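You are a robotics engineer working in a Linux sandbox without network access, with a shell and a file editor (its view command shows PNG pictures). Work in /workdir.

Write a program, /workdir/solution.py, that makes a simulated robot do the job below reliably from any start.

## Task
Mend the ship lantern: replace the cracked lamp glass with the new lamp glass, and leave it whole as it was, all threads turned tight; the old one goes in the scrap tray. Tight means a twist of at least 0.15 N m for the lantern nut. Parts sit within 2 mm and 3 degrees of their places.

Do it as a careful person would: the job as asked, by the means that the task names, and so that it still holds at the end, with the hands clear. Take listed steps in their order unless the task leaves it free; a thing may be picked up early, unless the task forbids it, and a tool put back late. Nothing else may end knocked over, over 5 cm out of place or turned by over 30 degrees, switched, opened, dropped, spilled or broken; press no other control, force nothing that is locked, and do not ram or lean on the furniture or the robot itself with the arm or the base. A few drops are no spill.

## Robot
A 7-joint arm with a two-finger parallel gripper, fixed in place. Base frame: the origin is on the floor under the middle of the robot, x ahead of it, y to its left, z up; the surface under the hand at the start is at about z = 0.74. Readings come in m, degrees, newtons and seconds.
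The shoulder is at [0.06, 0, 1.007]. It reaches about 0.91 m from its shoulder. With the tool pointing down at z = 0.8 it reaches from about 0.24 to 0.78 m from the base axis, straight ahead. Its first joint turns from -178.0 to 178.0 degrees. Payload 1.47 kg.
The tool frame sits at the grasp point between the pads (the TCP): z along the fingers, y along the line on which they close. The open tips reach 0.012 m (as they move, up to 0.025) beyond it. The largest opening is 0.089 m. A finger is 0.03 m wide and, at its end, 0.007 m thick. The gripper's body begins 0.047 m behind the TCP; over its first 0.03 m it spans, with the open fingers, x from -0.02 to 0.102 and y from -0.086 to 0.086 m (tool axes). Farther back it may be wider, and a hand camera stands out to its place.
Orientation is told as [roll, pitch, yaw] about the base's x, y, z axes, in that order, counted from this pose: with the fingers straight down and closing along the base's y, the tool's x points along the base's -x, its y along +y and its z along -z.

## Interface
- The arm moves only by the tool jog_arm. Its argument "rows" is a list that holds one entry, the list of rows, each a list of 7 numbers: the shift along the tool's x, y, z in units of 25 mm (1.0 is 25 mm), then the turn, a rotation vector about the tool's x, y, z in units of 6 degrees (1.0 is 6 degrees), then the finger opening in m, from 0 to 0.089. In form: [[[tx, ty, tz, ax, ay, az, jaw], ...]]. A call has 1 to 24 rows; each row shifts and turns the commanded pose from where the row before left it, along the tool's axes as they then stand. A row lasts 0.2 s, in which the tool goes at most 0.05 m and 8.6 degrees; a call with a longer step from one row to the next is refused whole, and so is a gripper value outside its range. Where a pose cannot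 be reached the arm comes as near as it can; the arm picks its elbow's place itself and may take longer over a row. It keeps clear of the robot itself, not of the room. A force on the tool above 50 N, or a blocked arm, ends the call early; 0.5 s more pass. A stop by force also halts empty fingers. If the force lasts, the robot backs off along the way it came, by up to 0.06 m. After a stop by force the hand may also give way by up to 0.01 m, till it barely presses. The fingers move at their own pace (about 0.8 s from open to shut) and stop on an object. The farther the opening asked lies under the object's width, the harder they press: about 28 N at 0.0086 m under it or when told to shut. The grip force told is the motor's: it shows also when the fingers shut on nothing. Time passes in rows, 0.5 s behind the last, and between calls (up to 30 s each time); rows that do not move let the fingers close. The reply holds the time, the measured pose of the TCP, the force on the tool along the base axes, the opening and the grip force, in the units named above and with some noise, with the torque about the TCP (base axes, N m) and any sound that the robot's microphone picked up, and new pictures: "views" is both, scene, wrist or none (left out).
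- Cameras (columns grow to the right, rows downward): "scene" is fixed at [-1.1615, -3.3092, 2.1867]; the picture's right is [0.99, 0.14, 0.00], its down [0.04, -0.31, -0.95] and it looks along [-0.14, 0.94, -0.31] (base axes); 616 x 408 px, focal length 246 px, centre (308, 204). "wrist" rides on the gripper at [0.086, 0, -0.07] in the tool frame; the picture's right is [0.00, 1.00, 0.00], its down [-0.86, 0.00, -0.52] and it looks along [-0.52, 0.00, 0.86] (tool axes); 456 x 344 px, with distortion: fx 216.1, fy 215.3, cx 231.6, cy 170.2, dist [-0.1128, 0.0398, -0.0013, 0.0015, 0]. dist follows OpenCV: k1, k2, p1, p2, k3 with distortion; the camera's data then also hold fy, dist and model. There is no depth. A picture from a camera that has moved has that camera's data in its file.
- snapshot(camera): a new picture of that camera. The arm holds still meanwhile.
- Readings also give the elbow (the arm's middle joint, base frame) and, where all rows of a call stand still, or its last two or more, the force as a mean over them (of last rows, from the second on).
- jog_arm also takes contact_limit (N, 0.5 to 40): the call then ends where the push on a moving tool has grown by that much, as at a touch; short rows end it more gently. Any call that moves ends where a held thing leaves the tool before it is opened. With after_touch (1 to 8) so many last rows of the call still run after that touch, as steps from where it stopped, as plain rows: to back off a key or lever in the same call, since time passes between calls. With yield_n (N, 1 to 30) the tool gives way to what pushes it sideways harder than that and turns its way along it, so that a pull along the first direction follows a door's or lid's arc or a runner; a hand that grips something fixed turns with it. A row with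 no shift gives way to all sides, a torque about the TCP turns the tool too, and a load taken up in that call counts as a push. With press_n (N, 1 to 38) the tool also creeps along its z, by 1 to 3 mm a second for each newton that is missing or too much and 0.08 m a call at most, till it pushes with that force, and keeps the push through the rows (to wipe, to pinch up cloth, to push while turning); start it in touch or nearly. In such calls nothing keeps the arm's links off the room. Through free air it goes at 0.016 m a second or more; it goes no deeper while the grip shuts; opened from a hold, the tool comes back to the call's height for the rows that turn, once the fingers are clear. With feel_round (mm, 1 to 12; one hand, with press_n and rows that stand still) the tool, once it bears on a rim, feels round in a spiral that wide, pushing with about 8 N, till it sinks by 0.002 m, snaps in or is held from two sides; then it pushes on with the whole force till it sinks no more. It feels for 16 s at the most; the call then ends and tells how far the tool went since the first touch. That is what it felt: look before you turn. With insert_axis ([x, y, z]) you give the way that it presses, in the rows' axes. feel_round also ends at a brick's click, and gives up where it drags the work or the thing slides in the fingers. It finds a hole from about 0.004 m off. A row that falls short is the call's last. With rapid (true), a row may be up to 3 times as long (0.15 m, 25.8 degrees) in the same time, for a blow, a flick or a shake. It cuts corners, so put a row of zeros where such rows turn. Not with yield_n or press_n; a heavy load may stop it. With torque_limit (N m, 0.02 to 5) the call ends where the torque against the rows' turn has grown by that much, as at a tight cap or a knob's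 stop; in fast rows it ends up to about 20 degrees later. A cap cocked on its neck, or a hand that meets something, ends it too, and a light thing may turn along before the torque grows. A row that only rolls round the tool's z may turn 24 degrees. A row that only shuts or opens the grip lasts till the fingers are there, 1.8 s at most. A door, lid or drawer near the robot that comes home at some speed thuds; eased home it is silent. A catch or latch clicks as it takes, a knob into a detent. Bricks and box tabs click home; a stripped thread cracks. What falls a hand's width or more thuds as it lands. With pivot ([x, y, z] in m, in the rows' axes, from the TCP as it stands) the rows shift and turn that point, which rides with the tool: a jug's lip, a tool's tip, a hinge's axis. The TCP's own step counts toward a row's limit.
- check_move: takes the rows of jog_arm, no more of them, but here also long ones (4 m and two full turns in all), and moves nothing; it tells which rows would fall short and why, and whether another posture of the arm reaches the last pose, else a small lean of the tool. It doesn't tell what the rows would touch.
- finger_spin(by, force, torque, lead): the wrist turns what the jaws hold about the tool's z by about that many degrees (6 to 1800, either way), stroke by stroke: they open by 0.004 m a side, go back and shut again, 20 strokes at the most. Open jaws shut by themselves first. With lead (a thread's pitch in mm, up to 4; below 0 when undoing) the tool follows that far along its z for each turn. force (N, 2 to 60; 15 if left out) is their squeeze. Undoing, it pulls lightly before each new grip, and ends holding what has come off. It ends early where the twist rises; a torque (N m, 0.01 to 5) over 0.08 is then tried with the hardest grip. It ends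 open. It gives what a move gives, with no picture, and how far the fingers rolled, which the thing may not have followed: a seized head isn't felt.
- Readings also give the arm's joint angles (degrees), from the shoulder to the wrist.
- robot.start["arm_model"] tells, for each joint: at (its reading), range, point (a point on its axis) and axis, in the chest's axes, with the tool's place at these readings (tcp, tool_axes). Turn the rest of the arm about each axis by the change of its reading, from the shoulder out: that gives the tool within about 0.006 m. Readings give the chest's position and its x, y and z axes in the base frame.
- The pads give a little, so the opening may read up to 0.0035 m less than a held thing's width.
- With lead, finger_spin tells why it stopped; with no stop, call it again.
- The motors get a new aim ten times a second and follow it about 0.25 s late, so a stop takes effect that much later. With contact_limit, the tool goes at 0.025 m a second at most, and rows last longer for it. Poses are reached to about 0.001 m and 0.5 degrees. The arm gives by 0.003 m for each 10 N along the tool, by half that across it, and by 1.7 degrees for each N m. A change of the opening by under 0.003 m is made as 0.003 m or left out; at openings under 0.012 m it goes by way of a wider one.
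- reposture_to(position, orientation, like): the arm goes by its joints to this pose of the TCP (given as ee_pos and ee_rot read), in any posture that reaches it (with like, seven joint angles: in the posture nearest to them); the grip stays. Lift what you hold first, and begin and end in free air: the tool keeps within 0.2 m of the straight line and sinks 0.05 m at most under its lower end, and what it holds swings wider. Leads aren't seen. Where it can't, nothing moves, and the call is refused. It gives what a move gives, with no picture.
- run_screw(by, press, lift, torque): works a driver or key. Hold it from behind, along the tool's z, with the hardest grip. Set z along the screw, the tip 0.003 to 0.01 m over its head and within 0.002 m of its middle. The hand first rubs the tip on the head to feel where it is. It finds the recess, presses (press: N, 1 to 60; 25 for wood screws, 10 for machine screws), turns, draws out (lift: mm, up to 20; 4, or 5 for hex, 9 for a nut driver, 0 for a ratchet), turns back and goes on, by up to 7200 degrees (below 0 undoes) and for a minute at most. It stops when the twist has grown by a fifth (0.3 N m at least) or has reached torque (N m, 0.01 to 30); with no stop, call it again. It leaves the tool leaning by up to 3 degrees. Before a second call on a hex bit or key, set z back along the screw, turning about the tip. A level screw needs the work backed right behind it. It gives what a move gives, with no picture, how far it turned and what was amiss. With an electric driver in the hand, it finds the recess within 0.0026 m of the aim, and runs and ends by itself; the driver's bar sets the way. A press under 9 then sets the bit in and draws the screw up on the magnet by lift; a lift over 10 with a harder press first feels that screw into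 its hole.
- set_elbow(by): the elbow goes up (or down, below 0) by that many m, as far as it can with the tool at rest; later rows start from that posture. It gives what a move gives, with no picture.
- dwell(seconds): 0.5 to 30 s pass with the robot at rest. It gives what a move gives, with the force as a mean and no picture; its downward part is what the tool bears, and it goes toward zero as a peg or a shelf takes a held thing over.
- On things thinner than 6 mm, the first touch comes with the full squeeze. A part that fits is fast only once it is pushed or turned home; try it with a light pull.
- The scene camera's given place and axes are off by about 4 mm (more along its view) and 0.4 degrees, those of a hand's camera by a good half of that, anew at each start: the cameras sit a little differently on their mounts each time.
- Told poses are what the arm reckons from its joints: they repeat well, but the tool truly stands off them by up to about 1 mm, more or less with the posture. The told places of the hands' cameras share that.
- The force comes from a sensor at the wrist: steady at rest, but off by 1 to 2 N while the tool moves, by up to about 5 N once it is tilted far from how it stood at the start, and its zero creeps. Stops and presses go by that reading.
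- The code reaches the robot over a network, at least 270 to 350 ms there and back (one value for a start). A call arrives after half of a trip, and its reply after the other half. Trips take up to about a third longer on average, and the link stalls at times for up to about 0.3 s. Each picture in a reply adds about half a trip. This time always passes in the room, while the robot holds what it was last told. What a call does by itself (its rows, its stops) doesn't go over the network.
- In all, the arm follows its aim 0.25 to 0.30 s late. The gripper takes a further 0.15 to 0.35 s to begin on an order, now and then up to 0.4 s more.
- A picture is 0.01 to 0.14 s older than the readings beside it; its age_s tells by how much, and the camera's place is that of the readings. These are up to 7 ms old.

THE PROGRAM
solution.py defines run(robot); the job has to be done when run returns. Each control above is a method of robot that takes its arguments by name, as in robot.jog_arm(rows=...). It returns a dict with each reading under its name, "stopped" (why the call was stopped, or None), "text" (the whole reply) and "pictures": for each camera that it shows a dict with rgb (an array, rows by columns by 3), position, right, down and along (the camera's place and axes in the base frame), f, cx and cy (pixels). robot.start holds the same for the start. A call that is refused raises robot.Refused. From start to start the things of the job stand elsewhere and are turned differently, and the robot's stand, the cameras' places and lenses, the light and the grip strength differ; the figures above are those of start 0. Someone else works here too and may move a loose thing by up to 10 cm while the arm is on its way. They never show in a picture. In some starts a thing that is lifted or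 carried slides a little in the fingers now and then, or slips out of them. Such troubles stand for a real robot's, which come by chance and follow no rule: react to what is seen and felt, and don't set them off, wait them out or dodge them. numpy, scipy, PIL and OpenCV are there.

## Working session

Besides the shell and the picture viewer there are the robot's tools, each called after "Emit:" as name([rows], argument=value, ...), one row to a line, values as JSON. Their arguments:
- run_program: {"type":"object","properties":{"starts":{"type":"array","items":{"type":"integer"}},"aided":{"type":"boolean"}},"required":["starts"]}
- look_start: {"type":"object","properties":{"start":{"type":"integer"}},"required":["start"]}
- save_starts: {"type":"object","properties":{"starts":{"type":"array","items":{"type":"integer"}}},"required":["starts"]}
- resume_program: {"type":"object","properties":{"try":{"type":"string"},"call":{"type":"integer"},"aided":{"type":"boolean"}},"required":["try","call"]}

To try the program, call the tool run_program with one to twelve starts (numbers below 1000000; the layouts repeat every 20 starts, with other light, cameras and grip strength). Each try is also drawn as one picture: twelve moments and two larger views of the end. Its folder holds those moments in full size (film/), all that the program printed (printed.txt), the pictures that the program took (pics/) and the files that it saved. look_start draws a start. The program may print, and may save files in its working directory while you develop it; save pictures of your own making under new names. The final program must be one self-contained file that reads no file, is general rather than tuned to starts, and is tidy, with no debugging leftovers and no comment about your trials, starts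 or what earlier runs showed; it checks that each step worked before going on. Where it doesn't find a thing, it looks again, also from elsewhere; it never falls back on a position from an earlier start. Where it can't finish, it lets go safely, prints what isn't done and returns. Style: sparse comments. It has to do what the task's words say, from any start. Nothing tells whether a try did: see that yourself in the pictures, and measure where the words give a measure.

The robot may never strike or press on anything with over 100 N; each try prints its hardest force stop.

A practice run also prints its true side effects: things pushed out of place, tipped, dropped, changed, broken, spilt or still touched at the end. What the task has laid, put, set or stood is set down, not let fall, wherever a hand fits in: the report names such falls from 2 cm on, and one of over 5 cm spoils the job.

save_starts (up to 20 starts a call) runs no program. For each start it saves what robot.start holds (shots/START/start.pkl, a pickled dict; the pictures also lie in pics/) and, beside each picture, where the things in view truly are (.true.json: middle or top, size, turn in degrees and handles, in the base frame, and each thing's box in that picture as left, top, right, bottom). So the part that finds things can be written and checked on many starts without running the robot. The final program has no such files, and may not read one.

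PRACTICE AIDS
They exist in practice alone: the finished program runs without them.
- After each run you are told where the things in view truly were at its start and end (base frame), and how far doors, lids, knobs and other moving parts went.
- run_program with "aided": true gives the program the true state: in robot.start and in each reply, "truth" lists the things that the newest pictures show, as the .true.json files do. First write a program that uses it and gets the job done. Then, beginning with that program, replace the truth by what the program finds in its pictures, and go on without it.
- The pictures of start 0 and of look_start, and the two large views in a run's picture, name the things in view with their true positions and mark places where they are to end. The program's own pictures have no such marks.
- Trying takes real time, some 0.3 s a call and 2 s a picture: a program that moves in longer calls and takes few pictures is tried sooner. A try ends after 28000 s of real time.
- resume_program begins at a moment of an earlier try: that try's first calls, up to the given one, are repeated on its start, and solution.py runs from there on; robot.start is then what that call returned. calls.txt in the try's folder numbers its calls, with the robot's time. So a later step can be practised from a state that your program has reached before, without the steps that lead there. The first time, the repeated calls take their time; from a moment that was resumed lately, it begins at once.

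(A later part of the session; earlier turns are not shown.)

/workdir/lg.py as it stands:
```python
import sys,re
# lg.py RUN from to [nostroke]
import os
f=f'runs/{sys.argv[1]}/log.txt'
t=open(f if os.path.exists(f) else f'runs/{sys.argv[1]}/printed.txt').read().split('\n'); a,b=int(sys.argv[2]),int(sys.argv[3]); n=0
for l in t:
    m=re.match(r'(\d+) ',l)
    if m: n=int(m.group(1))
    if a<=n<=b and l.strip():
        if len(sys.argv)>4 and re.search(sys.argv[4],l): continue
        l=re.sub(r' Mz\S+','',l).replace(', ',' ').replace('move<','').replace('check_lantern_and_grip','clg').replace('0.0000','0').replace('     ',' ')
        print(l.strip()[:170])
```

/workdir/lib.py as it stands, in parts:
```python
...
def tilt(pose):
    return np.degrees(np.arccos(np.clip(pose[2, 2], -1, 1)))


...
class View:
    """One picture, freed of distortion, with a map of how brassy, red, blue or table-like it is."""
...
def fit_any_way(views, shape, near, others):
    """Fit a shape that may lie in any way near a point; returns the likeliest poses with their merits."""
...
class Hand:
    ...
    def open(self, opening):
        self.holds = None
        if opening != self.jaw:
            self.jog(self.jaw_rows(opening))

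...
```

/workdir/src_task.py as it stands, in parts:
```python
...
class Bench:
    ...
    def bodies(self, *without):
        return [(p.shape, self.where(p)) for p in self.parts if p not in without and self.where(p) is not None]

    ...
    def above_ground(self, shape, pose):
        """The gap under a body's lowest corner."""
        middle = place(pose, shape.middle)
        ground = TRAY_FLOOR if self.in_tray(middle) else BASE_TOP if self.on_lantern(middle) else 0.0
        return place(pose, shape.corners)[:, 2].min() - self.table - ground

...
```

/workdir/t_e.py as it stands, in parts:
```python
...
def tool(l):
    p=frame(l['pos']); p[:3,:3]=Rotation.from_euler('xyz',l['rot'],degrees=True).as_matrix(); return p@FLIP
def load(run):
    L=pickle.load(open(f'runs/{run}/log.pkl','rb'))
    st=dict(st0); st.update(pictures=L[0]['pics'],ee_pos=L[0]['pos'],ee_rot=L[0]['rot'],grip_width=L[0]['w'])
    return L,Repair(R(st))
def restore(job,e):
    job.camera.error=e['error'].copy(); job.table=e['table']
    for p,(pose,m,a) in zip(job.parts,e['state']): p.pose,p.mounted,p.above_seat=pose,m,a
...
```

Emit:
run_program(starts=[102,105,107,109,111,112,116,104,113,119], aided=true)

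```text
start 102: the program ran to its end; ended at 1042 s after 390 calls; force stops 0; side effects: none; picture: runs/025_start102/film.png
truly, at the start (base frame, m): ship lantern middle [0.411, -0.546, 0.799], turned -130.0 degrees; new lamp glass middle [0.557, -0.338, 0.777], turned 64.0 degrees; lantern hood middle [0.411, -0.546, 0.86], turned -130.0 degrees; cracked lamp glass middle [0.411, -0.546, 0.801], turned -130.0 degrees; scrap tray top [0.314, -0.705, 0.744], turned -151.0 degrees
truly, at the end (base frame, m): ship lantern middle [0.411, -0.546, 0.799], turned -130.0 degrees; new lamp glass middle [0.557, -0.338, 0.777], turned 64.0 degrees; lantern hood middle [0.411, -0.546, 0.86], turned -130.0 degrees; lantern nut middle [0.367, -0.333, 0.747], turned -70.0 degrees; cracked lamp glass middle [0.411, -0.546, 0.801], turned -130.0 degrees; scrap tray top [0.314, -0.705, 0.744], turned -151.0 degrees; scrap tray middle [0.314, -0.705, 0.754], turned -151.0 degrees
--- drop a-76 r128 z61 call 45
EXAM4 pic 13 nut (array([ 0.483, -0.518,  0.743]), 178) true ([0.485, -0.517, 0.747], 180)
DRAG call 65 lean 10
the fingers could not get at the nut
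EXAM4 pic 20 nut (array([ 0.518, -0.448,  0.746]), 179) true ([0.519, -0.448, 0.747], 180)
EXAM4 pic 25 nut (array([ 0.371, -0.329,  0.751]), 90) true ([0.371, -0.328, 0.752], 90)
EXAM4 pic 30 nut (array([ 0.366, -0.33 ,  0.747]), 1) true ([0.366, -0.33, 0.747], 0)
OK after 219 s
--- drop a68 r71 z46 call 136
EXAM4 pic 39 nut (array([ 0.29 , -0.573,  0.751]), 91) true ([0.291, -0.572, 0.752], 90)
EXAM4 pic 44 nut (array([ 0.329, -0.285,  0.747]), 1) true ([0.329, -0.284, 0.747], 0)
OK after 113 s
--- drop a58 r121 z61 call 186
EXAM4 pic 51 nut (array([ 0.336, -0.513,  0.747]), 173) true ([0.337, -0.513, 0.747], 180)
SIDE GRASP call 201 off -10 lean 3
EXAM4 pic 56 nut (array([ 0.356, -0.339,  0.746]), 177) true ([0.356, -0.339, 0.747], 180)
EXAM4 pic 61 nut (array([ 0.368, -0.326,  0.751]), 89) true ([0.368, -0.325, 0.752], 90)
EXAM4 pic 66 nut (array([ 0.363, -0.33 ,  0.747]), 1) true ([0.364, -0.33, 0.747], 0)
OK after 213 s
--- drop a-53 r67 z119 call 276
EXAM4 pic 75 nut (array([ 0.463, -0.37 ,  0.747]), 1) true ([0.463, -0.37, 0.747], 0)
OK after 49 s
--- drop a14 r139 z61 call 303
EXAM4 pic 82 nut (array([ 0.215, -0.477,  0.747]), 1) true ([0.216, -0.476, 0.747], 0)
OK after 37 s
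--- drop a-78 r80 z76 call 327
EXAM4 pic 91 nut (array([ 0.485, -0.47 ,  0.747]), 178) true ([0.485, -0.47, 0.747], 180)
EXAM4 pic 96 nut (array([ 0.366, -0.336,  0.751]), 90) true ([0.367, -0.336, 0.752], 90)
EXAM4 pic 101 nut (array([ 0.367, -0.334,  0.747]), 1) true ([0.367, -0.333, 0.747], 0)
OK after 174 s

start 105: the program ran to its end; ended at 1182 s after 433 calls; force stops 0; side effects: none; picture: runs/025_start105/film.png
truly, at the start (base frame, m): ship lantern middle [0.43, -0.568, 0.799], turned -159.0 degrees; new lamp glass middle [0.602, -0.319, 0.777], turned 55.0 degrees; lantern hood middle [0.43, -0.568, 0.86], turned -159.0 degrees; lantern nut middle [0.479, -0.549, 0.851], turned -159.0 degrees; lantern nut middle [0.38, -0.587, 0.851], turned -159.0 degrees; cracked lamp glass middle [0.43, -0.568, 0.801], turned -159.0 degrees; scrap tray top [0.238, -0.717, 0.744], turned -115.0 degrees
truly, at the end (base frame, m): ship lantern middle [0.43, -0.568, 0.799], turned -159.0 degrees; new lamp glass middle [0.602, -0.319, 0.777], turned 55.0 degrees; lantern hood middle [0.43, -0.568, 0.86], turned -159.0 degrees; lantern nut middle [0.479, -0.549, 0.851], turned -159.0 degrees; lantern nut middle [0.239, -0.505, 0.747], turned -2.0 degrees; cracked lamp glass middle [0.43, -0.568, 0.801], turned -159.0 degrees; scrap tray top [0.23, -0.733, 0.744], turned -124.0 degrees; scrap tray middle [0.23, -0.733, 0.754], turned -124.0 degrees
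--- drop a-58 r99 z61 call 45
EXAM4 pic 15 nut (array([ 0.444, -0.472,  0.751]), 90) true ([0.443, -0.472, 0.752], 90)
EXAM4 pic 20 nut no true ([0.231, -0.497, 0.747], 0)
OK after 111 s
--- drop a83 r69 z131 call 96
EXAM4 pic 30 nut (array([ 0.312, -0.665,  0.752]), 91) true ([0.312, -0.664, 0.752], 90)
DRAG call 118 lean 0
the fingers could not get at the nut
EXAM4 pic 35 nut (array([ 0.313, -0.641,  0.747]), 180) true ([0.312, -0.641, 0.747], 180)
EXAM4 pic 40 nut (array([ 0.243, -0.506,  0.751]), 89) true ([0.243, -0.505, 0.752], 90)
EXAM4 pic 45 nut (array([ 0.239, -0.505,  0.747]), 1) true ([0.239, -0.505, 0.747], 0)
OK after 230 s
--- drop a-92 r152 z61 call 187
EXAM4 pic 52 nut (array([ 0.608, -0.522,  0.747]), 176) true ([0.608, -0.523, 0.747], 180)
EXAM4 pic 57 nut (array([ 0.231, -0.528,  0.752]), 90) true ([0.231, -0.528, 0.752], 90)
EXAM4 pic 62 nut (array([ 0.234, -0.527,  0.747]), 2) true ([0.234, -0.527, 0.747], 0)
OK after 164 s
--- drop a51 r84 z25 call 255
EXAM4 pic 71 nut (array([ 0.348, -0.56 ,  0.747]), 0) true ([0.347, -0.56, 0.747], 0)
EXAM4 pic 76 nut (array([ 0.237, -0.525,  0.747]), 2) true ([0.236, -0.526, 0.747], 0)
OK after 109 s
--- drop a84 r109 z61 call 304
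EXAM4 pic 83 nut (array([ 0.358, -0.666,  0.747]), 178) true ([0.358, -0.667, 0.747], 180)
EXAM4 pic 88 nut (array([ 0.248, -0.51 ,  0.751]), 91) true ([0.248, -0.51, 0.752], 90)
EXAM4 pic 93 nut (array([ 0.24 , -0.505,  0.747]), 1) true ([0.24, -0.505, 0.747], 0)
OK after 154 s
--- drop a55 r66 z105 call 371
EXAM4 pic 102 nut (array([ 0.301, -0.578,  0.747]), 179) true None
EXAM4 pic 107 nut (array([ 0.241, -0.498,  0.751]), 90) true ([0.241, -0.498, 0.752], 90)
EXAM4 pic 112 nut (array([ 0.24 , -0.504,  0.747]), 1) true ([0.239, -0.505, 0.747], 0)
OK after 172 s

start 107: the program ran to its end; ended at 1242 s after 449 calls; force stops 0; side effects: none; picture: runs/025_start107/film.png
truly, at the start (base frame, m): ship lantern middle [0.473, -0.519, 0.799], turned -159.0 degrees; new lamp glass middle [0.657, -0.325, 0.777], turned 55.0 degrees; lantern hood middle [0.473, -0.519, 0.86], turned -159.0 degrees; lantern nut middle [0.522, -0.499, 0.851], turned -159.0 degrees; lantern nut middle [0.424, -0.538, 0.851], turned -159.0 degrees; cracked lamp glass middle [0.473, -0.519, 0.801], turned -159.0 degrees; scrap tray top [0.309, -0.734, 0.744], turned -154.0 degrees
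truly, at the end (base frame, m): ship lantern middle [0.473, -0.518, 0.799], turned -156.0 degrees; new lamp glass middle [0.657, -0.325, 0.777], turned 55.0 degrees; lantern nut middle [0.291, -0.499, 0.747], turned -178.0 degrees; cracked lamp glass middle [0.473, -0.518, 0.801], turned -157.0 degrees; scrap tray top [0.309, -0.734, 0.744], turned -154.0 degrees; scrap tray middle [0.309, -0.734, 0.754], turned -154.0 degrees
REAL SLIP nut call 43
it slipped out of the fingers
--- drop a28 r133 z61 call 66
EXAM4 pic 18 nut (array([ 0.287, -0.548,  0.747]), 1) true ([0.288, -0.549, 0.747], 0)
OK after 38 s
--- drop a-55 r79 z36 call 91
EXAM4 pic 27 nut (array([ 0.492, -0.43 ,  0.747]), 0) true ([0.493, -0.429, 0.747], 0)
EXAM4 pic 32 nut (array([ 0.293, -0.499,  0.747]), 1) true ([0.294, -0.499, 0.747], 0)
OK after 110 s
--- drop a-81 r112 z61 call 140
EXAM4 pic 39 nut (array([ 0.562, -0.5  ,  0.747]), 178) true ([0.562, -0.501, 0.747], 180)
DRAG impossible
the fingers could not get at the nut
EXAM4 pic 44 nut (array([ 0.562, -0.5  ,  0.747]), 179) true ([0.562, -0.501, 0.747], 180)
DRAG call 171 lean 20
the fingers could not get at the nut
EXAM4 pic 49 nut (array([ 0.601, -0.514,  0.747]), 175) true None
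DRAG call 190 lean 10
the fingers could not get at the nut
EXAM4 pic 54 nut (array([ 0.652, -0.458,  0.747]), 178) true ([0.653, -0.458, 0.747], 180)
DRAG call 207 lean 10
the fingers could not get at the nut
EXAM4 pic 59 nut (array([ 0.633, -0.493,  0.747]), 179) true ([0.634, -0.493, 0.747], 180)
EXAM4 pic 64 nut (array([ 0.289, -0.496,  0.752]), 90) true ([0.289, -0.497, 0.752], 90)
EXAM4 pic 69 nut (array([ 0.29 , -0.497,  0.747]), 1) true ([0.291, -0.497, 0.747], 0)
OK after 376 s
--- drop a86 r70 z118 call 275
EXAM4 pic 78 nut (array([ 0.363, -0.589,  0.746]), 179) true None
EXAM4 pic 83 nut (array([ 0.304, -0.453,  0.751]), 90) true ([0.304, -0.453, 0.752], 90)
EXAM4 pic 88 nut (array([ 0.304, -0.46 ,  0.747]), 1) true ([0.304, -0.46, 0.747], 0)
OK after 165 s
--- drop a-14 r142 z61 call 346
EXAM4 pic 95 nut (array([ 0.397, -0.479,  0.747]), 1) true ([0.397, -0.479, 0.747], 0)
EXAM4 pic 100 nut (array([ 0.293, -0.499,  0.747]), 1) true ([0.293, -0.499, 0.747], 0)
OK after 96 s
--- drop a-0 r77 z46 call 392
EXAM4 pic 109 nut (array([ 0.429, -0.438,  0.751]), 91) true ([0.43, -0.438, 0.752], 90)
DRAG call 414 lean 0
the fingers could not get at the nut
EXAM4 pic 114 nut (array([ 0.416, -0.391,  0.751]), 91) true ([0.416, -0.391, 0.752], 90)
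EXAM4 pic 119 nut (array([ 0.29 , -0.499,  0.747]), 1) true ([0.291, -0.499, 0.747], 0)
OK after 168 s

start 109: the program ran to its end; ended at 1243 s after 448 calls; force stops 0; side effects: none; picture: runs/025_start109/film.png
truly, at the start (base frame, m): ship lantern middle [0.423, -0.567, 0.799], turned -167.0 degrees; new lamp glass middle [0.606, -0.371, 0.777], turned 50.0 degrees; lantern hood middle [0.423, -0.567, 0.86], turned -167.0 degrees; lantern nut middle [0.475, -0.555, 0.851], turned -167.0 degrees; cracked lamp glass middle [0.423, -0.567, 0.801], turned -167.0 degrees; scrap tray top [0.293, -0.761, 0.744], turned -122.0 degrees
truly, at the end (base frame, m): ship lantern middle [0.423, -0.568, 0.799], turned -166.0 degrees; new lamp glass middle [0.606, -0.371, 0.777], turned 50.0 degrees; lantern hood middle [0.423, -0.568, 0.86], turned -166.0 degrees; lantern nut middle [0.24, -0.546, 0.747], turned 174.0 degrees; cracked lamp glass middle [0.423, -0.567, 0.801], turned -166.0 degrees; scrap tray middle [0.293, -0.761, 0.754], turned -122.0 degrees
--- drop a39 r146 z61 call 45
EXAM4 pic 13 nut (array([ 0.288, -0.563,  0.751]), 91) true ([0.288, -0.563, 0.752], 90)
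EXAM4 pic 18 nut (array([ 0.261, -0.495,  0.747]), 1) true ([0.261, -0.495, 0.747], 0)
OK after 97 s
--- drop a-20 r80 z36 call 91
EXAM4 pic 27 nut (array([ 0.407, -0.491,  0.747]), 2) true ([0.406, -0.491, 0.747], 0)
SIDE GRASP call 111 off -10 lean 10
EXAM4 pic 32 nut (array([ 0.245, -0.55 ,  0.747]), 1) true ([0.244, -0.55, 0.747], 0)
OK after 112 s
--- drop a5 r102 z61 call 141
EXAM4 pic 39 nut (array([ 0.42 , -0.474,  0.747]), 177) true None
REAL SLIP nut call 162
it slipped out of the fingers
EXAM4 pic 44 nut (array([ 0.396, -0.45 ,  0.747]), 1) true ([0.395, -0.45, 0.747], 0)
OK after 93 s
SLID nut call 185 [ 1.   0.1 -0.6] 2.2
--- drop a35 r72 z67 call 188
EXAM4 pic 54 nut (array([ 0.268, -0.483,  0.747]), 179) true ([0.267, -0.483, 0.747], 180)
EXAM4 pic 59 nut (array([ 0.242, -0.529,  0.752]), 90) true ([0.241, -0.529, 0.752], 90)
EXAM4 pic 64 nut (array([ 0.239, -0.548,  0.747]), 1) true ([0.239, -0.548, 0.747], 0)
OK after 170 s
--- drop a22 r145 z61 call 259
EXAM4 pic 71 nut (array([ 0.416, -0.461,  0.751]), 90) true ([0.416, -0.462, 0.752], 90)
EXAM4 pic 76 nut (array([ 0.242, -0.587,  0.747]), 1) true ([0.242, -0.586, 0.747], 0)
OK after 101 s
--- drop a-95 r82 z62 call 307
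EXAM4 pic 85 nut (array([ 0.504, -0.565,  0.746]), 173) true ([0.503, -0.565, 0.747], 180)
DRAG impossible
the fingers could not get at the nut
EXAM4 pic 92 nut (array([ 0.504, -0.564,  0.746]), 19) true ([0.503, -0.565, 0.747], 180)
DRAG call 344 lean 30
the fingers could not get at the nut
EXAM4 pic 99 nut (array([ 0.539, -0.586,  0.747]), 175) true None
DRAG impossible
the fingers could not get at the nut
EXAM4 pic 104 nut (array([ 0.539, -0.586,  0.747]), 176) true None
DRAG impossible
the fingers could not get at the nut
EXAM4 pic 109 nut (array([ 0.539, -0.586,  0.747]), 176) true None
SIDE GRASP call 386 off 12 lean 37
EXAM4 pic 114 nut (array([ 0.27 , -0.58 ,  0.747]), 178) true None
EXAM4 pic 119 nut (array([ 0.243, -0.529,  0.751]), 91) true ([0.242, -0.529, 0.752], 90)
EXAM4 pic 124 nut (array([ 0.24 , -0.546,  0.747]), 1) true ([0.24, -0.546, 0.747], 0)
OK after 421 s

start 111: the program ran to its end; ended at 900 s after 321 calls; force stops 0; side effects: none; picture: runs/025_start111/film.png
truly, at the start (base frame, m): ship lantern middle [0.467, -0.536, 0.799], turned -147.0 degrees; new lamp glass middle [0.628, -0.291, 0.777], turned 33.0 degrees; lantern hood middle [0.467, -0.536, 0.86], turned -147.0 degrees; lantern nut middle [0.511, -0.507, 0.851], turned -147.0 degrees; lantern nut middle [0.422, -0.565, 0.851], turned -147.0 degrees; cracked lamp glass middle [0.467, -0.536, 0.801], turned -147.0 degrees; scrap tray top [0.289, -0.717, 0.744], turned -142.0 degrees; scrap tray middle [0.289, -0.717, 0.754], turned -142.0 degrees
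truly, at the end (base frame, m): ship lantern middle [0.467, -0.536, 0.799], turned -147.0 degrees; new lamp glass middle [0.628, -0.291, 0.777], turned 33.0 degrees; lantern hood middle [0.467, -0.536, 0.86], turned -147.0 degrees; lantern nut middle [0.345, -0.76, 0.752], turned 24.0 degrees; cracked lamp glass middle [0.467, -0.536, 0.801], turned -147.0 degrees; scrap tray top [0.289, -0.717, 0.744], turned -142.0 degrees; scrap tray middle [0.289, -0.717, 0.754], turned -142.0 degrees
--- drop a30 r114 z61 call 43
EXAM4 pic 13 nut (array([ 0.388, -0.504,  0.75 ]), 90) true ([0.388, -0.504, 0.752], 90)
DRAG call 62 lean 0
the fingers could not get at the nut
EXAM4 pic 20 nut (array([ 0.331, -0.491,  0.751]), 90) true ([0.331, -0.491, 0.752], 90)
EXAM4 pic 25 nut (array([ 0.277, -0.473,  0.747]), 1) true ([0.277, -0.473, 0.747], 0)
OK after 169 s
--- drop a4 r73 z46 call 113
EXAM4 pic 34 nut (array([ 0.407, -0.466,  0.746]), 1) true ([0.407, -0.466, 0.747], 0)
EXAM4 pic 39 nut (array([ 0.268, -0.516,  0.747]), 1) true ([0.267, -0.515, 0.747], 0)
OK after 110 s
--- drop a25 r106 z61 call 162
EXAM4 pic 46 nut (array([ 0.32 , -0.541,  0.746]), 178) true ([0.32, -0.541, 0.747], 180)
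EXAM4 pic 51 nut (array([ 0.28 , -0.472,  0.751]), 89) true ([0.28, -0.472, 0.752], 90)
EXAM4 pic 56 nut (array([ 0.277, -0.474,  0.747]), 0) true ([0.277, -0.474, 0.747], 0)
OK after 163 s
--- drop a93 r66 z131 call 231
EXAM4 pic 65 nut (array([ 0.347, -0.762,  0.751]), 90) true ([0.345, -0.76, 0.752], 90)
DRAG impossible
the fingers could not get at the nut
EXAM4 pic 70 nut (array([ 0.346, -0.759,  0.752]), 92) true ([0.345, -0.76, 0.752], 90)
DRAG impossible
the fingers could not get at the nut
EXAM4 pic 75 nut (array([ 0.346, -0.759,  0.751]), 92) true ([0.345, -0.76, 0.752], 90)
DRAG impossible
the fingers could not get at the nut
EXAM4 pic 80 nut (array([ 0.346, -0.759,  0.752]), 91) true ([0.345, -0.76, 0.752], 90)
DRAG impossible
the fingers could not get at the nut
EXAM4 pic 85 nut (array([ 0.346, -0.759,  0.751]), 91) true ([0.345, -0.76, 0.752], 90)
DRAG impossible
the fingers could not get at the nut
EXAM4 pic 90 nut (array([ 0.346, -0.759,  0.751]), 91) true ([0.345, -0.76, 0.752], 90)
DRAG impossible
the fingers could not get at the nut
FAILED

start 112: the program ran to its end; ended at 712 s after 248 calls; force stops 0; side effects: none; picture: runs/025_start112/film.png
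truly, at the start (base frame, m): ship lantern middle [0.447, -0.551, 0.799], turned -127.0 degrees; new lamp glass middle [0.587, -0.349, 0.777], turned 77.0 degrees; lantern hood middle [0.447, -0.551, 0.86], turned -127.0 degrees; lantern nut middle [0.478, -0.508, 0.851], turned -127.0 degrees; cracked lamp glass middle [0.447, -0.551, 0.801], turned -127.0 degrees; scrap tray top [0.269, -0.628, 0.744], turned -108.0 degrees
truly, at the end (base frame, m): ship lantern middle [0.447, -0.551, 0.799], turned -127.0 degrees; new lamp glass middle [0.587, -0.349, 0.777], turned 77.0 degrees; lantern hood middle [0.447, -0.551, 0.86], turned -127.0 degrees; lantern nut middle [0.44, -0.636, 0.747], turned -153.0 degrees; lantern nut middle [0.415, -0.594, 0.851], turned -127.0 degrees; cracked lamp glass middle [0.447, -0.551, 0.801], turned -127.0 degrees; scrap tray top [0.243, -0.625, 0.744], turned -96.0 degrees; scrap tray middle [0.243, -0.625, 0.754], turned -96.0 degrees
--- drop a26 r116 z61 call 44
EXAM4 pic 13 nut (array([ 0.364, -0.502,  0.746]), 177) true ([0.363, -0.502, 0.747], 180)
EXAM4 pic 18 nut (array([ 0.429, -0.329,  0.751]), 90) true ([0.428, -0.329, 0.752], 90)
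EXAM4 pic 23 nut (array([ 0.429, -0.332,  0.746]), 1) true ([0.428, -0.333, 0.747], 0)
OK after 148 s
--- drop a82 r70 z102 call 110
EXAM4 pic 32 nut (array([ 0.348, -0.639,  0.746]), 1) true ([0.347, -0.64, 0.747], 0)
SIDE GRASP call 129 off 11 lean 10
EXAM4 pic 37 nut (array([ 0.426, -0.332,  0.746]), 1) true ([0.425, -0.333, 0.747], 0)
OK after 104 s
--- drop a94 r141 z61 call 159
EXAM4 pic 44 nut (array([ 0.441, -0.635,  0.746]), 4) true ([0.44, -0.636, 0.747], 0)
DRAG impossible
the fingers could not get at the nut
EXAM4 pic 51 nut (array([ 0.441, -0.635,  0.746]), 4) true ([0.44, -0.636, 0.747], 0)
DRAG impossible
the fingers could not get at the nut
EXAM4 pic 58 nut (array([ 0.441, -0.637,  0.749]), 3) true ([0.44, -0.636, 0.747], 0)
DRAG impossible
the fingers could not get at the nut
EXAM4 pic 65 nut (array([ 0.441, -0.635,  0.746]), 3) true ([0.44, -0.636, 0.747], 0)
DRAG impossible
the fingers could not get at the nut
EXAM4 pic 72 nut (array([ 0.441, -0.635,  0.746]), 4) true ([0.44, -0.636, 0.747], 0)
DRAG impossible
the fingers could not get at the nut
EXAM4 pic 79 nut (array([ 0.441, -0.635,  0.746]), 3) true ([0.44, -0.636, 0.747], 0)
DRAG impossible
the fingers could not get at the nut
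FAILED

start 116: the program ran to its end; ended at 741 s after 258 calls; force stops 0; side effects: none; picture: runs/025_start116/film.png
truly, at the start (base frame, m): ship lantern middle [0.466, -0.528, 0.799], turned -151.0 degrees; new lamp glass middle [0.618, -0.4, 0.777], turned 67.0 degrees; lantern hood middle [0.466, -0.528, 0.86], turned -151.0 degrees; lantern nut middle [0.513, -0.503, 0.851], turned -151.0 degrees; lantern nut middle [0.42, -0.554, 0.851], turned -151.0 degrees; cracked lamp glass middle [0.466, -0.528, 0.801], turned -151.0 degrees; scrap tray top [0.316, -0.737, 0.744], turned -129.0 degrees
truly, at the end (base frame, m): ship lantern middle [0.466, -0.528, 0.799], turned -151.0 degrees; new lamp glass middle [0.618, -0.4, 0.777], turned 67.0 degrees; lantern hood middle [0.466, -0.528, 0.86], turned -151.0 degrees; lantern nut middle [0.512, -0.502, 0.851], turned -151.0 degrees; lantern nut middle [0.533, -0.493, 0.752], turned 124.0 degrees; cracked lamp glass middle [0.466, -0.528, 0.801], turned -151.0 degrees; scrap tray top [0.316, -0.737, 0.744], turned -129.0 degrees; scrap tray middle [0.316, -0.737, 0.754], turned -129.0 degrees
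--- drop a-60 r157 z61 call 45
EXAM4 pic 13 nut (array([ 0.485, -0.454,  0.747]), 2) true ([0.484, -0.454, 0.747], 0)
SIDE GRASP call 62 off -10 lean 10
EXAM4 pic 18 nut (array([ 0.289, -0.507,  0.747]), 1) true ([0.289, -0.507, 0.747], 0)
OK after 103 s
--- drop a19 r83 z25 call 92
EXAM4 pic 27 nut (array([ 0.386, -0.471,  0.75 ]), 91) true ([0.386, -0.47, 0.752], 90)
DRAG call 115 lean 0
the fingers could not get at the nut
EXAM4 pic 32 nut (array([ 0.335, -0.441,  0.751]), 90) true ([0.335, -0.44, 0.752], 90)
EXAM4 pic 37 nut (array([ 0.274, -0.476,  0.747]), 1) true ([0.274, -0.476, 0.747], 0)
OK after 168 s
--- drop a-60 r149 z61 call 162
EXAM4 pic 44 nut (array([ 0.533, -0.493,  0.75 ]), 91) true ([0.533, -0.493, 0.752], 90)
DRAG impossible
the fingers could not get at the nut
EXAM4 pic 51 nut (array([ 0.533, -0.493,  0.75 ]), 92) true ([0.533, -0.493, 0.752], 90)
DRAG impossible
the fingers could not get at the nut
EXAM4 pic 58 nut (array([ 0.533, -0.493,  0.75 ]), 90) true ([0.533, -0.493, 0.752], 90)
DRAG impossible
the fingers could not get at the nut
EXAM4 pic 65 nut (array([ 0.533, -0.493,  0.749]), 91) true ([0.533, -0.493, 0.752], 90)
DRAG impossible
the fingers could not get at the nut
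EXAM4 pic 72 nut (array([ 0.533, -0.493,  0.748]), 94) true ([0.533, -0.493, 0.752], 90)
DRAG impossible
the fingers could not get at the nut
EXAM4 pic 79 nut (array([ 0.533, -0.493,  0.751]), 90) true ([0.533, -0.493, 0.752], 90)
DRAG impossible
the fingers could not get at the nut
FAILED

start 104: the program ran to its end; ended at 1314 s after 500 calls; force stops 0; side effects: none; picture: runs/025_start104/film.png
truly, at the start (base frame, m): ship lantern middle [0.475, -0.515, 0.799], turned -109.0 degrees; new lamp glass middle [0.657, -0.368, 0.777], turned 59.0 degrees; lantern hood middle [0.475, -0.515, 0.86], turned -109.0 degrees; lantern nut middle [0.493, -0.465, 0.851], turned -109.0 degrees; cracked lamp glass middle [0.475, -0.515, 0.801], turned -109.0 degrees; scrap tray top [0.237, -0.67, 0.744], turned -156.0 degrees
truly, at the end (base frame, m): ship lantern middle [0.475, -0.515, 0.799], turned -109.0 degrees; new lamp glass middle [0.657, -0.368, 0.777], turned 59.0 degrees; lantern hood middle [0.475, -0.515, 0.86], turned -109.0 degrees; lantern nut middle [0.454, -0.337, 0.747], turned -108.0 degrees; cracked lamp glass middle [0.475, -0.515, 0.801], turned -109.0 degrees; scrap tray top [0.237, -0.67, 0.744], turned -156.0 degrees; scrap tray middle [0.237, -0.67, 0.754], turned -156.0 degrees
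--- drop a79 r147 z61 call 44
EXAM4 pic 13 nut (array([ 0.374, -0.627,  0.745]), 176) true ([0.374, -0.627, 0.747], 180)
EXAM4 pic 18 nut (array([ 0.481, -0.331,  0.75 ]), 90) true ([0.481, -0.331, 0.752], 90)
EXAM4 pic 23 nut (array([ 0.474, -0.333,  0.746]), 0) true ([0.475, -0.334, 0.747], 0)
OK after 159 s
REAL SLIP nut call 112
it slipped out of the fingers
EXAM4 pic 30 nut (array([ 0.509, -0.344,  0.746]), 179) true ([0.51, -0.345, 0.747], 180)
EXAM4 pic 35 nut (array([ 0.452, -0.339,  0.751]), 90) true ([0.452, -0.34, 0.752], 90)
EXAM4 pic 40 nut (array([ 0.456, -0.336,  0.746]), 1) true ([0.456, -0.336, 0.747], 0)
OK after 337 s
--- drop a88 r83 z25 call 181
EXAM4 pic 49 nut (array([ 0.407, -0.565,  0.746]), 1) true ([0.407, -0.565, 0.747], 0)
EXAM4 pic 54 nut (array([ 0.474, -0.315,  0.746]), 0) true ([0.474, -0.315, 0.747], 0)
OK after 112 s
REAL SLIP nut call 230
it slipped out of the fingers
EXAM4 pic 61 nut (array([ 0.473, -0.316,  0.746]), 0) true ([0.474, -0.316, 0.747], 0)
OK after 164 s
--- drop a-50 r131 z61 call 253
EXAM4 pic 68 nut (array([ 0.426, -0.398,  0.746]), 1) true ([0.427, -0.398, 0.747], 0)
OK after 38 s
--- drop a66 r75 z39 call 278
EXAM4 pic 77 nut (array([ 0.399, -0.535,  0.746]), 1) true ([0.399, -0.536, 0.747], 0)
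SIDE GRASP call 299 off -10 lean 10
EXAM4 pic 82 nut (array([ 0.477, -0.335,  0.746]), 0) true ([0.477, -0.336, 0.747], 0)
OK after 113 s
--- drop a56 r118 z61 call 330
EXAM4 pic 89 nut (array([ 0.389, -0.529,  0.746]), 178) true ([0.39, -0.529, 0.747], 180)
SIDE GRASP call 346 off -10 lean 2
EXAM4 pic 94 nut (array([ 0.466, -0.344,  0.743]), 1) true None
EXAM4 pic 99 nut (array([ 0.474, -0.335,  0.743]), 0) true ([0.475, -0.336, 0.747], 180)
EXAM4 pic 104 nut (array([ 0.474, -0.335,  0.743]), 0) true None
EXAM4 pic 109 nut (array([ 0.474, -0.335,  0.743]), 0) true None
EXAM4 pic 114 nut (array([ 0.474, -0.335,  0.746]), 177) true None
EXAM4 pic 119 nut (array([ 0.453, -0.339,  0.75 ]), 90) true ([0.454, -0.34, 0.752], 90)
EXAM4 pic 124 nut (array([ 0.454, -0.337,  0.746]), 1) true ([0.454, -0.337, 0.747], 0)
OK after 442 s

start 113: the program ran to its end; ended at 1278 s after 456 calls; force stops 0; side effects: none; picture: runs/025_start113/film.png
truly, at the start (base frame, m): ship lantern middle [0.419, -0.533, 0.799], turned -147.0 degrees; new lamp glass middle [0.639, -0.32, 0.777], turned 24.0 degrees; lantern hood middle [0.419, -0.533, 0.86], turned -147.0 degrees; lantern nut middle [0.463, -0.504, 0.851], turned -147.0 degrees; lantern nut middle [0.375, -0.562, 0.851], turned -147.0 degrees; cracked lamp glass middle [0.419, -0.533, 0.801], turned -147.0 degrees; scrap tray top [0.315, -0.727, 0.744], turned -135.0 degrees
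truly, at the end (base frame, m): ship lantern middle [0.419, -0.533, 0.799], turned -147.0 degrees; new lamp glass middle [0.639, -0.32, 0.777], turned 24.0 degrees; lantern hood middle [0.419, -0.533, 0.86], turned -147.0 degrees; lantern nut middle [0.233, -0.552, 0.747], turned 130.0 degrees; cracked lamp glass middle [0.419, -0.533, 0.801], turned -147.0 degrees; scrap tray top [0.315, -0.727, 0.744], turned -135.0 degrees; scrap tray middle [0.315, -0.727, 0.754], turned -135.0 degrees
--- drop a-94 r157 z61 call 45
EXAM4 pic 13 nut (array([ 0.494, -0.514,  0.747]), 1) true ([0.494, -0.513, 0.747], 0)
DRAG call 64 lean 10
the fingers could not get at the nut
EXAM4 pic 20 nut (array([ 0.506, -0.458,  0.747]), 1) true ([0.506, -0.458, 0.747], 0)
EXAM4 pic 25 nut (array([ 0.239, -0.549,  0.747]), 1) true ([0.239, -0.549, 0.747], 0)
OK after 174 s
--- drop a-34 r72 z46 call 116
EXAM4 pic 34 nut (array([ 0.392, -0.353,  0.747]), 177) true ([0.392, -0.353, 0.747], 180)
EXAM4 pic 39 nut (array([ 0.258, -0.459,  0.751]), 90) true ([0.258, -0.459, 0.752], 90)
EXAM4 pic 44 nut (array([ 0.255, -0.459,  0.747]), 1) true ([0.255, -0.459, 0.747], 0)
OK after 174 s
--- drop a-96 r107 z61 call 189
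EXAM4 pic 51 nut (array([ 0.504, -0.543,  0.747]), 2) true ([0.504, -0.543, 0.747], 0)
DRAG call 206 lean 0
the fingers could not get at the nut
EXAM4 pic 58 nut (array([ 0.545, -0.503,  0.747]), 1) true ([0.546, -0.502, 0.747], 0)
OK after 108 s
--- drop a-42 r66 z47 call 233
EXAM4 pic 67 nut (array([ 0.43 , -0.454,  0.745]), 159) true None
DRAG call 256 lean 10
the fingers could not get at the nut
EXAM4 pic 74 nut (array([ 0.469, -0.44 ,  0.747]), 176) true ([0.469, -0.44, 0.747], 180)
EXAM4 pic 79 nut (array([ 0.236, -0.556,  0.751]), 90) true ([0.236, -0.556, 0.752], 90)
EXAM4 pic 84 nut (array([ 0.235, -0.554,  0.747]), 1) true ([0.235, -0.554, 0.747], 0)
OK after 250 s
--- drop a28 r144 z61 call 329
EXAM4 pic 91 nut (array([ 0.28 , -0.533,  0.746]), 178) true ([0.281, -0.533, 0.747], 180)
EXAM4 pic 96 nut (array([ 0.261, -0.461,  0.751]), 90) true ([0.261, -0.46, 0.752], 90)
EXAM4 pic 101 nut (array([ 0.255, -0.459,  0.747]), 1) true ([0.255, -0.459, 0.747], 0)
OK after 160 s
--- drop a-7 r73 z46 call 397
EXAM4 pic 110 nut (array([ 0.383, -0.433,  0.747]), 178) true ([0.384, -0.433, 0.747], 180)
EXAM4 pic 115 nut (array([ 0.235, -0.549,  0.751]), 90) true ([0.235, -0.549, 0.752], 90)
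EXAM4 pic 120 nut (array([ 0.233, -0.552,  0.747]), 1) true ([0.233, -0.552, 0.747], 0)
OK after 165 s

start 119: the program ran to its end; ended at 1115 s after 399 calls; force stops 0; side effects: none; picture: runs/025_start119/film.png
truly, at the start (base frame, m): ship lantern middle [0.428, -0.52, 0.799], turned -149.0 degrees; new lamp glass middle [0.596, -0.292, 0.777], turned 30.0 degrees; lantern hood middle [0.428, -0.52, 0.86], turned -149.0 degrees; lantern nut middle [0.473, -0.492, 0.851], turned -149.0 degrees; lantern nut middle [0.383, -0.547, 0.851], turned -149.0 degrees; cracked lamp glass middle [0.428, -0.52, 0.801], turned -149.0 degrees; scrap tray top [0.248, -0.66, 0.744], turned -118.0 degrees
truly, at the end (base frame, m): ship lantern middle [0.428, -0.52, 0.799], turned -149.0 degrees; new lamp glass middle [0.596, -0.292, 0.777], turned 30.0 degrees; lantern hood middle [0.428, -0.52, 0.86], turned -149.0 degrees; lantern nut middle [0.473, -0.492, 0.851], turned -149.0 degrees; lantern nut middle [0.235, -0.458, 0.747], turned 89.0 degrees; cracked lamp glass middle [0.428, -0.52, 0.801], turned -149.0 degrees; scrap tray top [0.248, -0.661, 0.744], turned -118.0 degrees; scrap tray middle [0.248, -0.661, 0.754], turned -118.0 degrees
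--- drop a99 r127 z61 call 44
EXAM4 pic 13 nut (array([ 0.406, -0.6  ,  0.746]), 179) true None
SIDE GRASP call 61 off -10 lean 1
EXAM4 pic 18 nut (array([ 0.227, -0.462,  0.747]), 179) true None
EXAM4 pic 23 nut (array([ 0.233, -0.46 ,  0.751]), 90) true ([0.233, -0.46, 0.752], 90)
EXAM4 pic 28 nut (array([ 0.237, -0.459,  0.747]), 1) true ([0.238, -0.458, 0.747], 0)
OK after 227 s
--- drop a79 r70 z131 call 135
EXAM4 pic 37 nut (array([ 0.287, -0.585,  0.747]), 176) true ([0.287, -0.585, 0.747], 180)
DRAG call 156 lean 0
the fingers could not get at the nut
EXAM4 pic 42 nut (array([ 0.27 , -0.531,  0.747]), 180) true ([0.271, -0.531, 0.747], 180)
EXAM4 pic 47 nut (array([ 0.234, -0.457,  0.751]), 90) true ([0.235, -0.457, 0.752], 90)
EXAM4 pic 52 nut (array([ 0.237, -0.459,  0.747]), 1) true ([0.237, -0.459, 0.747], 0)
OK after 221 s
--- drop a37 r139 z61 call 222
EXAM4 pic 59 nut (array([ 0.349, -0.506,  0.745]), 8) true ([0.35, -0.507, 0.747], 180)
SIDE GRASP call 238 off -10 lean 7
EXAM4 pic 64 nut (array([ 0.238, -0.458,  0.747]), 179) true ([0.238, -0.458, 0.747], 180)
EXAM4 pic 69 nut (array([ 0.234, -0.459,  0.752]), 90) true ([0.234, -0.459, 0.752], 90)
EXAM4 pic 74 nut (array([ 0.239, -0.46 ,  0.747]), 1) true ([0.239, -0.46, 0.747], 0)
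OK after 220 s
--- drop a16 r77 z36 call 311
EXAM4 pic 83 nut (array([ 0.365, -0.473,  0.747]), 2) true ([0.366, -0.473, 0.747], 0)
DRAG call 334 lean 10
the fingers could not get at the nut
EXAM4 pic 90 nut (array([ 0.356, -0.414,  0.747]), 1) true ([0.356, -0.413, 0.747], 0)
OK after 125 s
--- drop a-29 r136 z61 call 362
EXAM4 pic 97 nut (array([ 0.337, -0.388,  0.75 ]), 91) true ([0.337, -0.388, 0.752], 90)
EXAM4 pic 102 nut (array([ 0.234, -0.458,  0.747]), 1) true ([0.235, -0.458, 0.747], 0)
OK after 105 s
```

```bash
cd /workdir && grep -h "REAL SLIP" runs/01[5-8]*/printed.txt runs/02[12]*/printed.txt | awk '{print $3,$4}' | sort | uniq -c; python3 lg.py 025_start105 112 121 | cut -c1-150; grep -n "TRUE.*tray" runs/025_start105/log.txt | cut -c1-20 | head; grep -n "fit.*r8[0-9]" runs/025_start105/log.txt runs/025_start112/log.txt | head; python3 lg.py 025_start112 124 135 | cut -c1-150; python3 ov.py 025_start104 93,94,98,99,113,114,118,119,123,124,22,23 4 212,150,312,250
```

```text
      1 cracked glass
      5 hood call
      2 new glass
      2 nut call
112 PIC 29 look_round<make_out<search [0.3123 -0.6643 0.8535] w0.0885 F[0.5 -0.2 0.0]
113 312s travel<look_round<make_out [0.3122 -0.6648 0.7971] [0.0 -0.3 -0.3] F[0.5 0.2 0.0] w0.0885/0 J[-60 66 -24 45 23 72 103]
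114 PIC 30 look_round<make_out<search [0.3124 -0.6647 0.7956] w0.0885 F[0.5 0.3 0.2]
EXAM4 pic 30 nut (array([ 0.312 -0.665  0.752]) 91) true ([0.312 -0.664 0.752] 90)
115 318s open<drag<_drag [0.3124 -0.6647 0.7957] [0.1 -0.3 -0.3] F[0.6 0.2 0.2] w0/22 J[-60 66 -24 45 23 72 103]
116 321s travel<drag<_drag [0.3171 -0.655 0.809] [-0.1 -0.2 59.8] F[0.6 0.1 0.1] w0/21 J[-61 61 -16 51 15 70 46]
117 325s feel_down<drag<_drag [0.3182 -0.6548 0.7873] [-0.1 -0.2 59.7] F[0.6 0.3 0.7] w0/21 J[-61 63 -16 51 15 68 46] TOUCH
118 328s drag<_drag<retrieve [0.3187 -0.5943 0.7769] [-0.1 -0.2 59.7] F[0.5 0.2 0.0] w0/22 J[-55 49 -16 79 16 54 45]
DRAG call 118 lean 0
the fingers could not get at the nut
119 330s open<get_clear<SCENARIO [0.3187 -0.5945 0.777] [-0.1 -0.2 59.7] F[0.6 0.2 0.1] w0.0347/0 J[-55 49 -16 79 15 54 45]
120 332s rise<get_clear<SCENARIO [0.3185 -0.5946 0.8173] [-0.2 -0.2 59.7] F[0.9 -0.2 0.1] w0.0347/0 J[-54 45 -17 78 15 59 46]
121 334s open<survey_views<search [0.3182 -0.5946 0.8171] [-0.1 -0.2 59.7] F[0.6 0.0 0.0] w0.0885/0 J[-54 45 -17 78 15 59 46]
1:     TRUE ship lan
6:     TRUE scrap tr
142:     TRUE nut[0.
runs/025_start105/log.txt:8:     fit spot<find<survey n1 r89 (0.2403 -0.7107 0.7400 y64.7 t0.0) d(-1.5 2.5 0.0) share 0.59 
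runs/025_start105/log.txt:27:     fit spot<calibrate<survey n1 r89 (0.2371 -0.7151 0.7398 y64.7 t0.0) d(-1.2 1.1 0.0) share 0.61 
runs/025_start112/log.txt:8:     fit spot<find<survey n1 r89 (0.2758 -0.6261 0.7400 y72.6 t0.0) d(2.2 -0.2 0.0) share 0.72 
runs/025_start112/log.txt:27:     fit spot<calibrate<survey n1 r89 (0.2731 -0.6270 0.7394 y72.6 t0.0) d(1.9 -0.4 0.0) share 0.62 
124 330s travel<look_round<make_out [0.3473 -0.64 0.8529] [0.0 0.2 -165.9] F[0.1 0.2 0.6] w0.0884/0 J[-56 59 -21 48 19 75 -87]
125 PIC 31 look_round<make_out<search [0.3474 -0.6399 0.8526] w0.0884 F[0.2 0.2 0.5]
126 336s travel<look_round<make_out [0.3476 -0.6396 0.7948] [0.1 0.2 13.9] F[0.6 0.0 0.0] w0.0884/0 J[-47 68 -44 51 42 74 85]
127 PIC 32 look_round<make_out<search [0.3472 -0.6397 0.7952] w0.0884 F[0.1 -0.2 0.1]
EXAM4 pic 32 nut (array([ 0.348 -0.639  0.746]) 1) true ([0.347 -0.64 0.747] 0)
128 342s open<retrieve<SCENARIO [0.3473 -0.6397 0.7952] [0.1 0.2 14.0] F[0.1 -0.2 0.1] w0.0343/0 J[-47 68 -44 51 42 74 85]
129 344s travel<retrieve<SCENARIO [0.3531 -0.6411 0.7932] [0.1 -9.9 -15.2] F[-0.3 -0.1 -0.1] w0.0343/0 J[-44 63 -43 63 52 65 106]
SIDE GRASP call 129 off 11 lean 10
130 345s take<_take<retrieve [0.3533 -0.6412 0.793] [0.0 -9.9 -15.2] F[0.2 0.1 0.0] w0.0343/0 J[-44 63 -43 63 52 65 106]
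131 347s feel_down<take<_take [0.3535 -0.6411 0.7749] [0.1 -9.9 -15.2] F[0.2 0.3 0.1] w0.0343/0 J[-44 64 -42 63 52 64 105]
132 348s grip<take<_take [0.3535 -0.6412 0.7754] [0.0 -9.9 -15.2] F[0.2 0.2 0.6] w0.0249/28 J[-44 64 -42 63 52 64 105]
133 350s rise<take<_take [0.3534 -0.6418 0.7905] [0.1 -9.9 -15.2] F[-0.2 0.1 0.0] w0.0249/28 J[-44 63 -43 63 51 65 106]
134 356s travel<carry_over<park [0.4149 -0.3589 0.8012] [0.0 -9.8 122.4] F[0.2 0.0 0.2] w0.0249/28 J[-20 29 -29 109 19 56 -1]
135 357s travel<carry_over<park [0.4216 -0.3285 0.7859] [0.1 -9.9 137.5] F[0.4 -0.5 0.2] w0.0249/28 J[-18 28 -26 113 15 52 -10]
```

View /workdir/my/a.png

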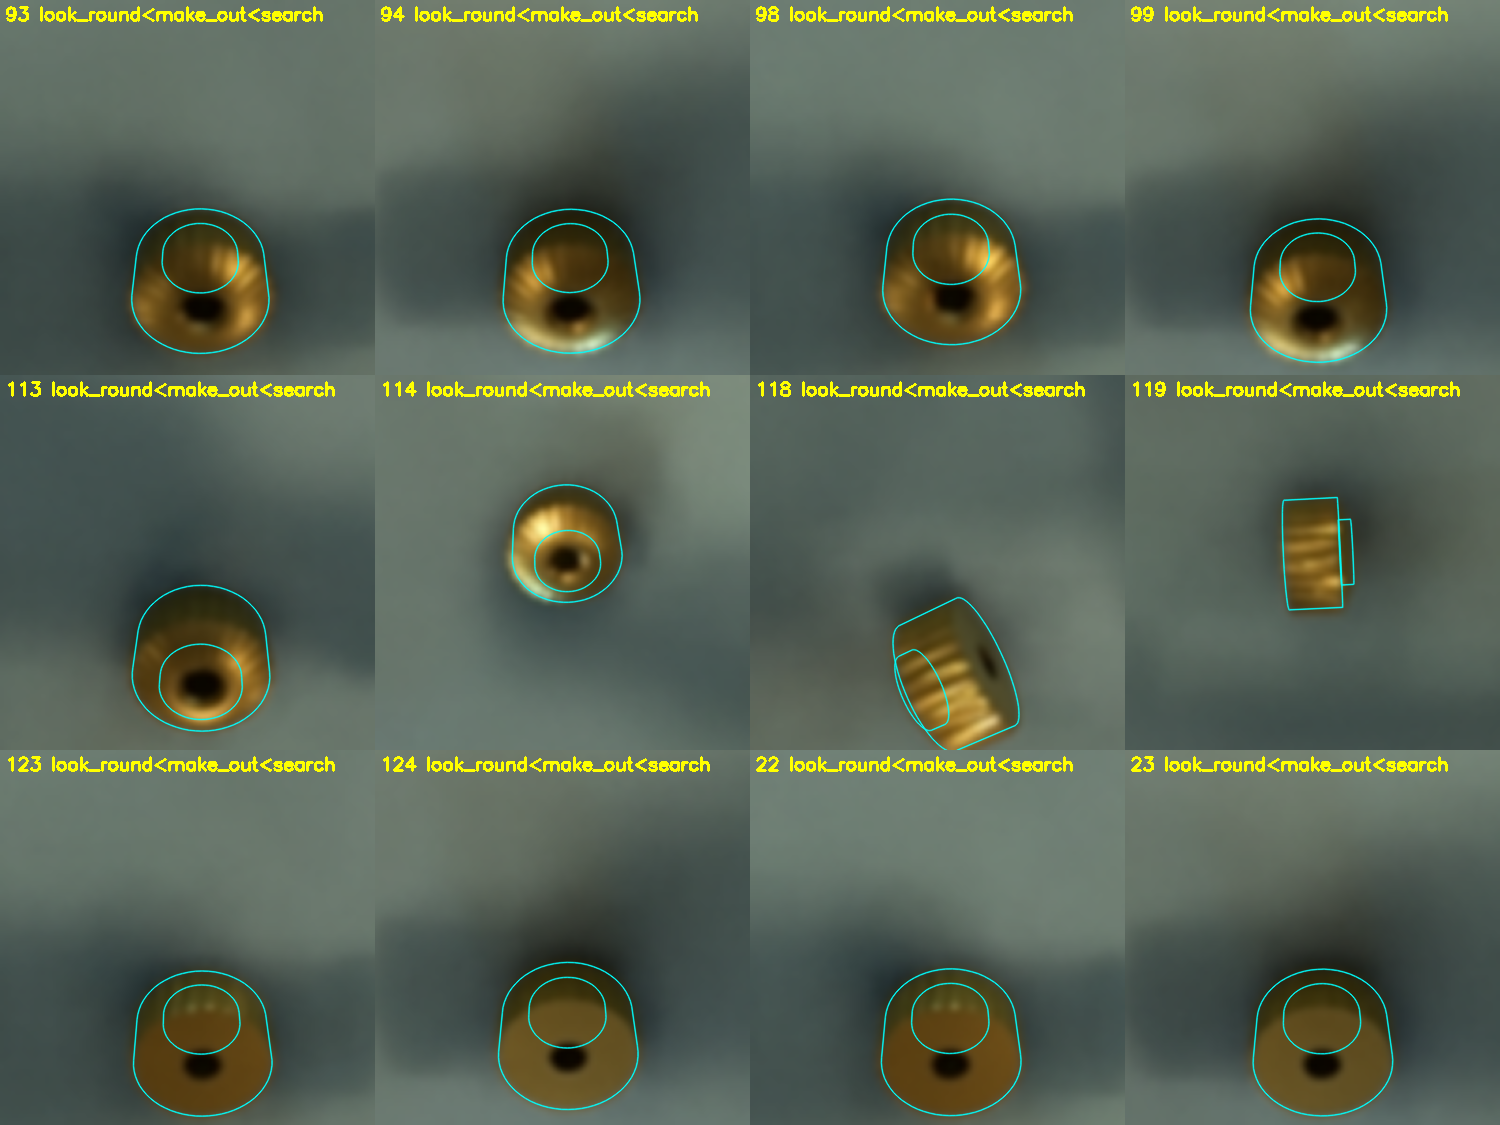

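```bash
cd /workdir && cat > t_e4.py <<'EOF'
from t_e import *
import glob,os
out=[]
for run in sorted(os.path.basename(p) for p in glob.glob('runs/025_*'))[int(sys.argv[1])::2]:
    L,job=load(run)
    for i,l in enumerate(L):
        e=l.get('examine')
        if not e or e['nv']!=4: continue
        restore(job,e); part=job.parts[e['me']]
        views=[View(job.camera,k['pics']['wrist'],tool(k),k['w']) for k in L[i-3:i+1]]
        true=[t for k in L[i-4:i+1] for t in k.get('truth') or [] if 'nut' in t['name'] and t['centre'][2]<0.8]
        t=min(true,key=lambda t:np.linalg.norm(np.array(t['centre'])-e['near']),default=None)
        fits=fit_any_way(views,part.shape,e['near'],job.bodies(part))
        out.append((run,i,t and t.get('tilt'),[(tilt(p),1000*job.above_ground(part.shape,p),m) for p,m in fits]))
pickle.dump(out,open(f'my/e4_{sys.argv[1]}.pkl','wb'))
EOF
(OMP_NUM_THREADS=1 timeout 570 python3 t_e4.py 0 & OMP_NUM_THREADS=1 timeout 570 python3 t_e4.py 1; wait); cat > t_e5.py <<'EOF'
import pickle
R=pickle.load(open('my/e4_0.pkl','rb'))+pickle.load(open('my/e4_1.pkl','rb'))
for run,i,t,fits in sorted(R,key=lambda r:str(r[2])):
    if t==90: continue
    up=max([f for f in fits if f[0]<25],key=lambda f:f[2],default=(0,0,0)); dn=max([f for f in fits if f[0]>155],key=lambda f:f[2],default=(0,0,0))
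    print(run[9:],i,t,'up t%.0f g%.1f m%.2f'%up,'| dn t%.0f g%.1f m%.2f'%dn)
EOF
python3 t_e5.py | awk '{print}' | column -c 200
```

```text
bash: column: command not found
```

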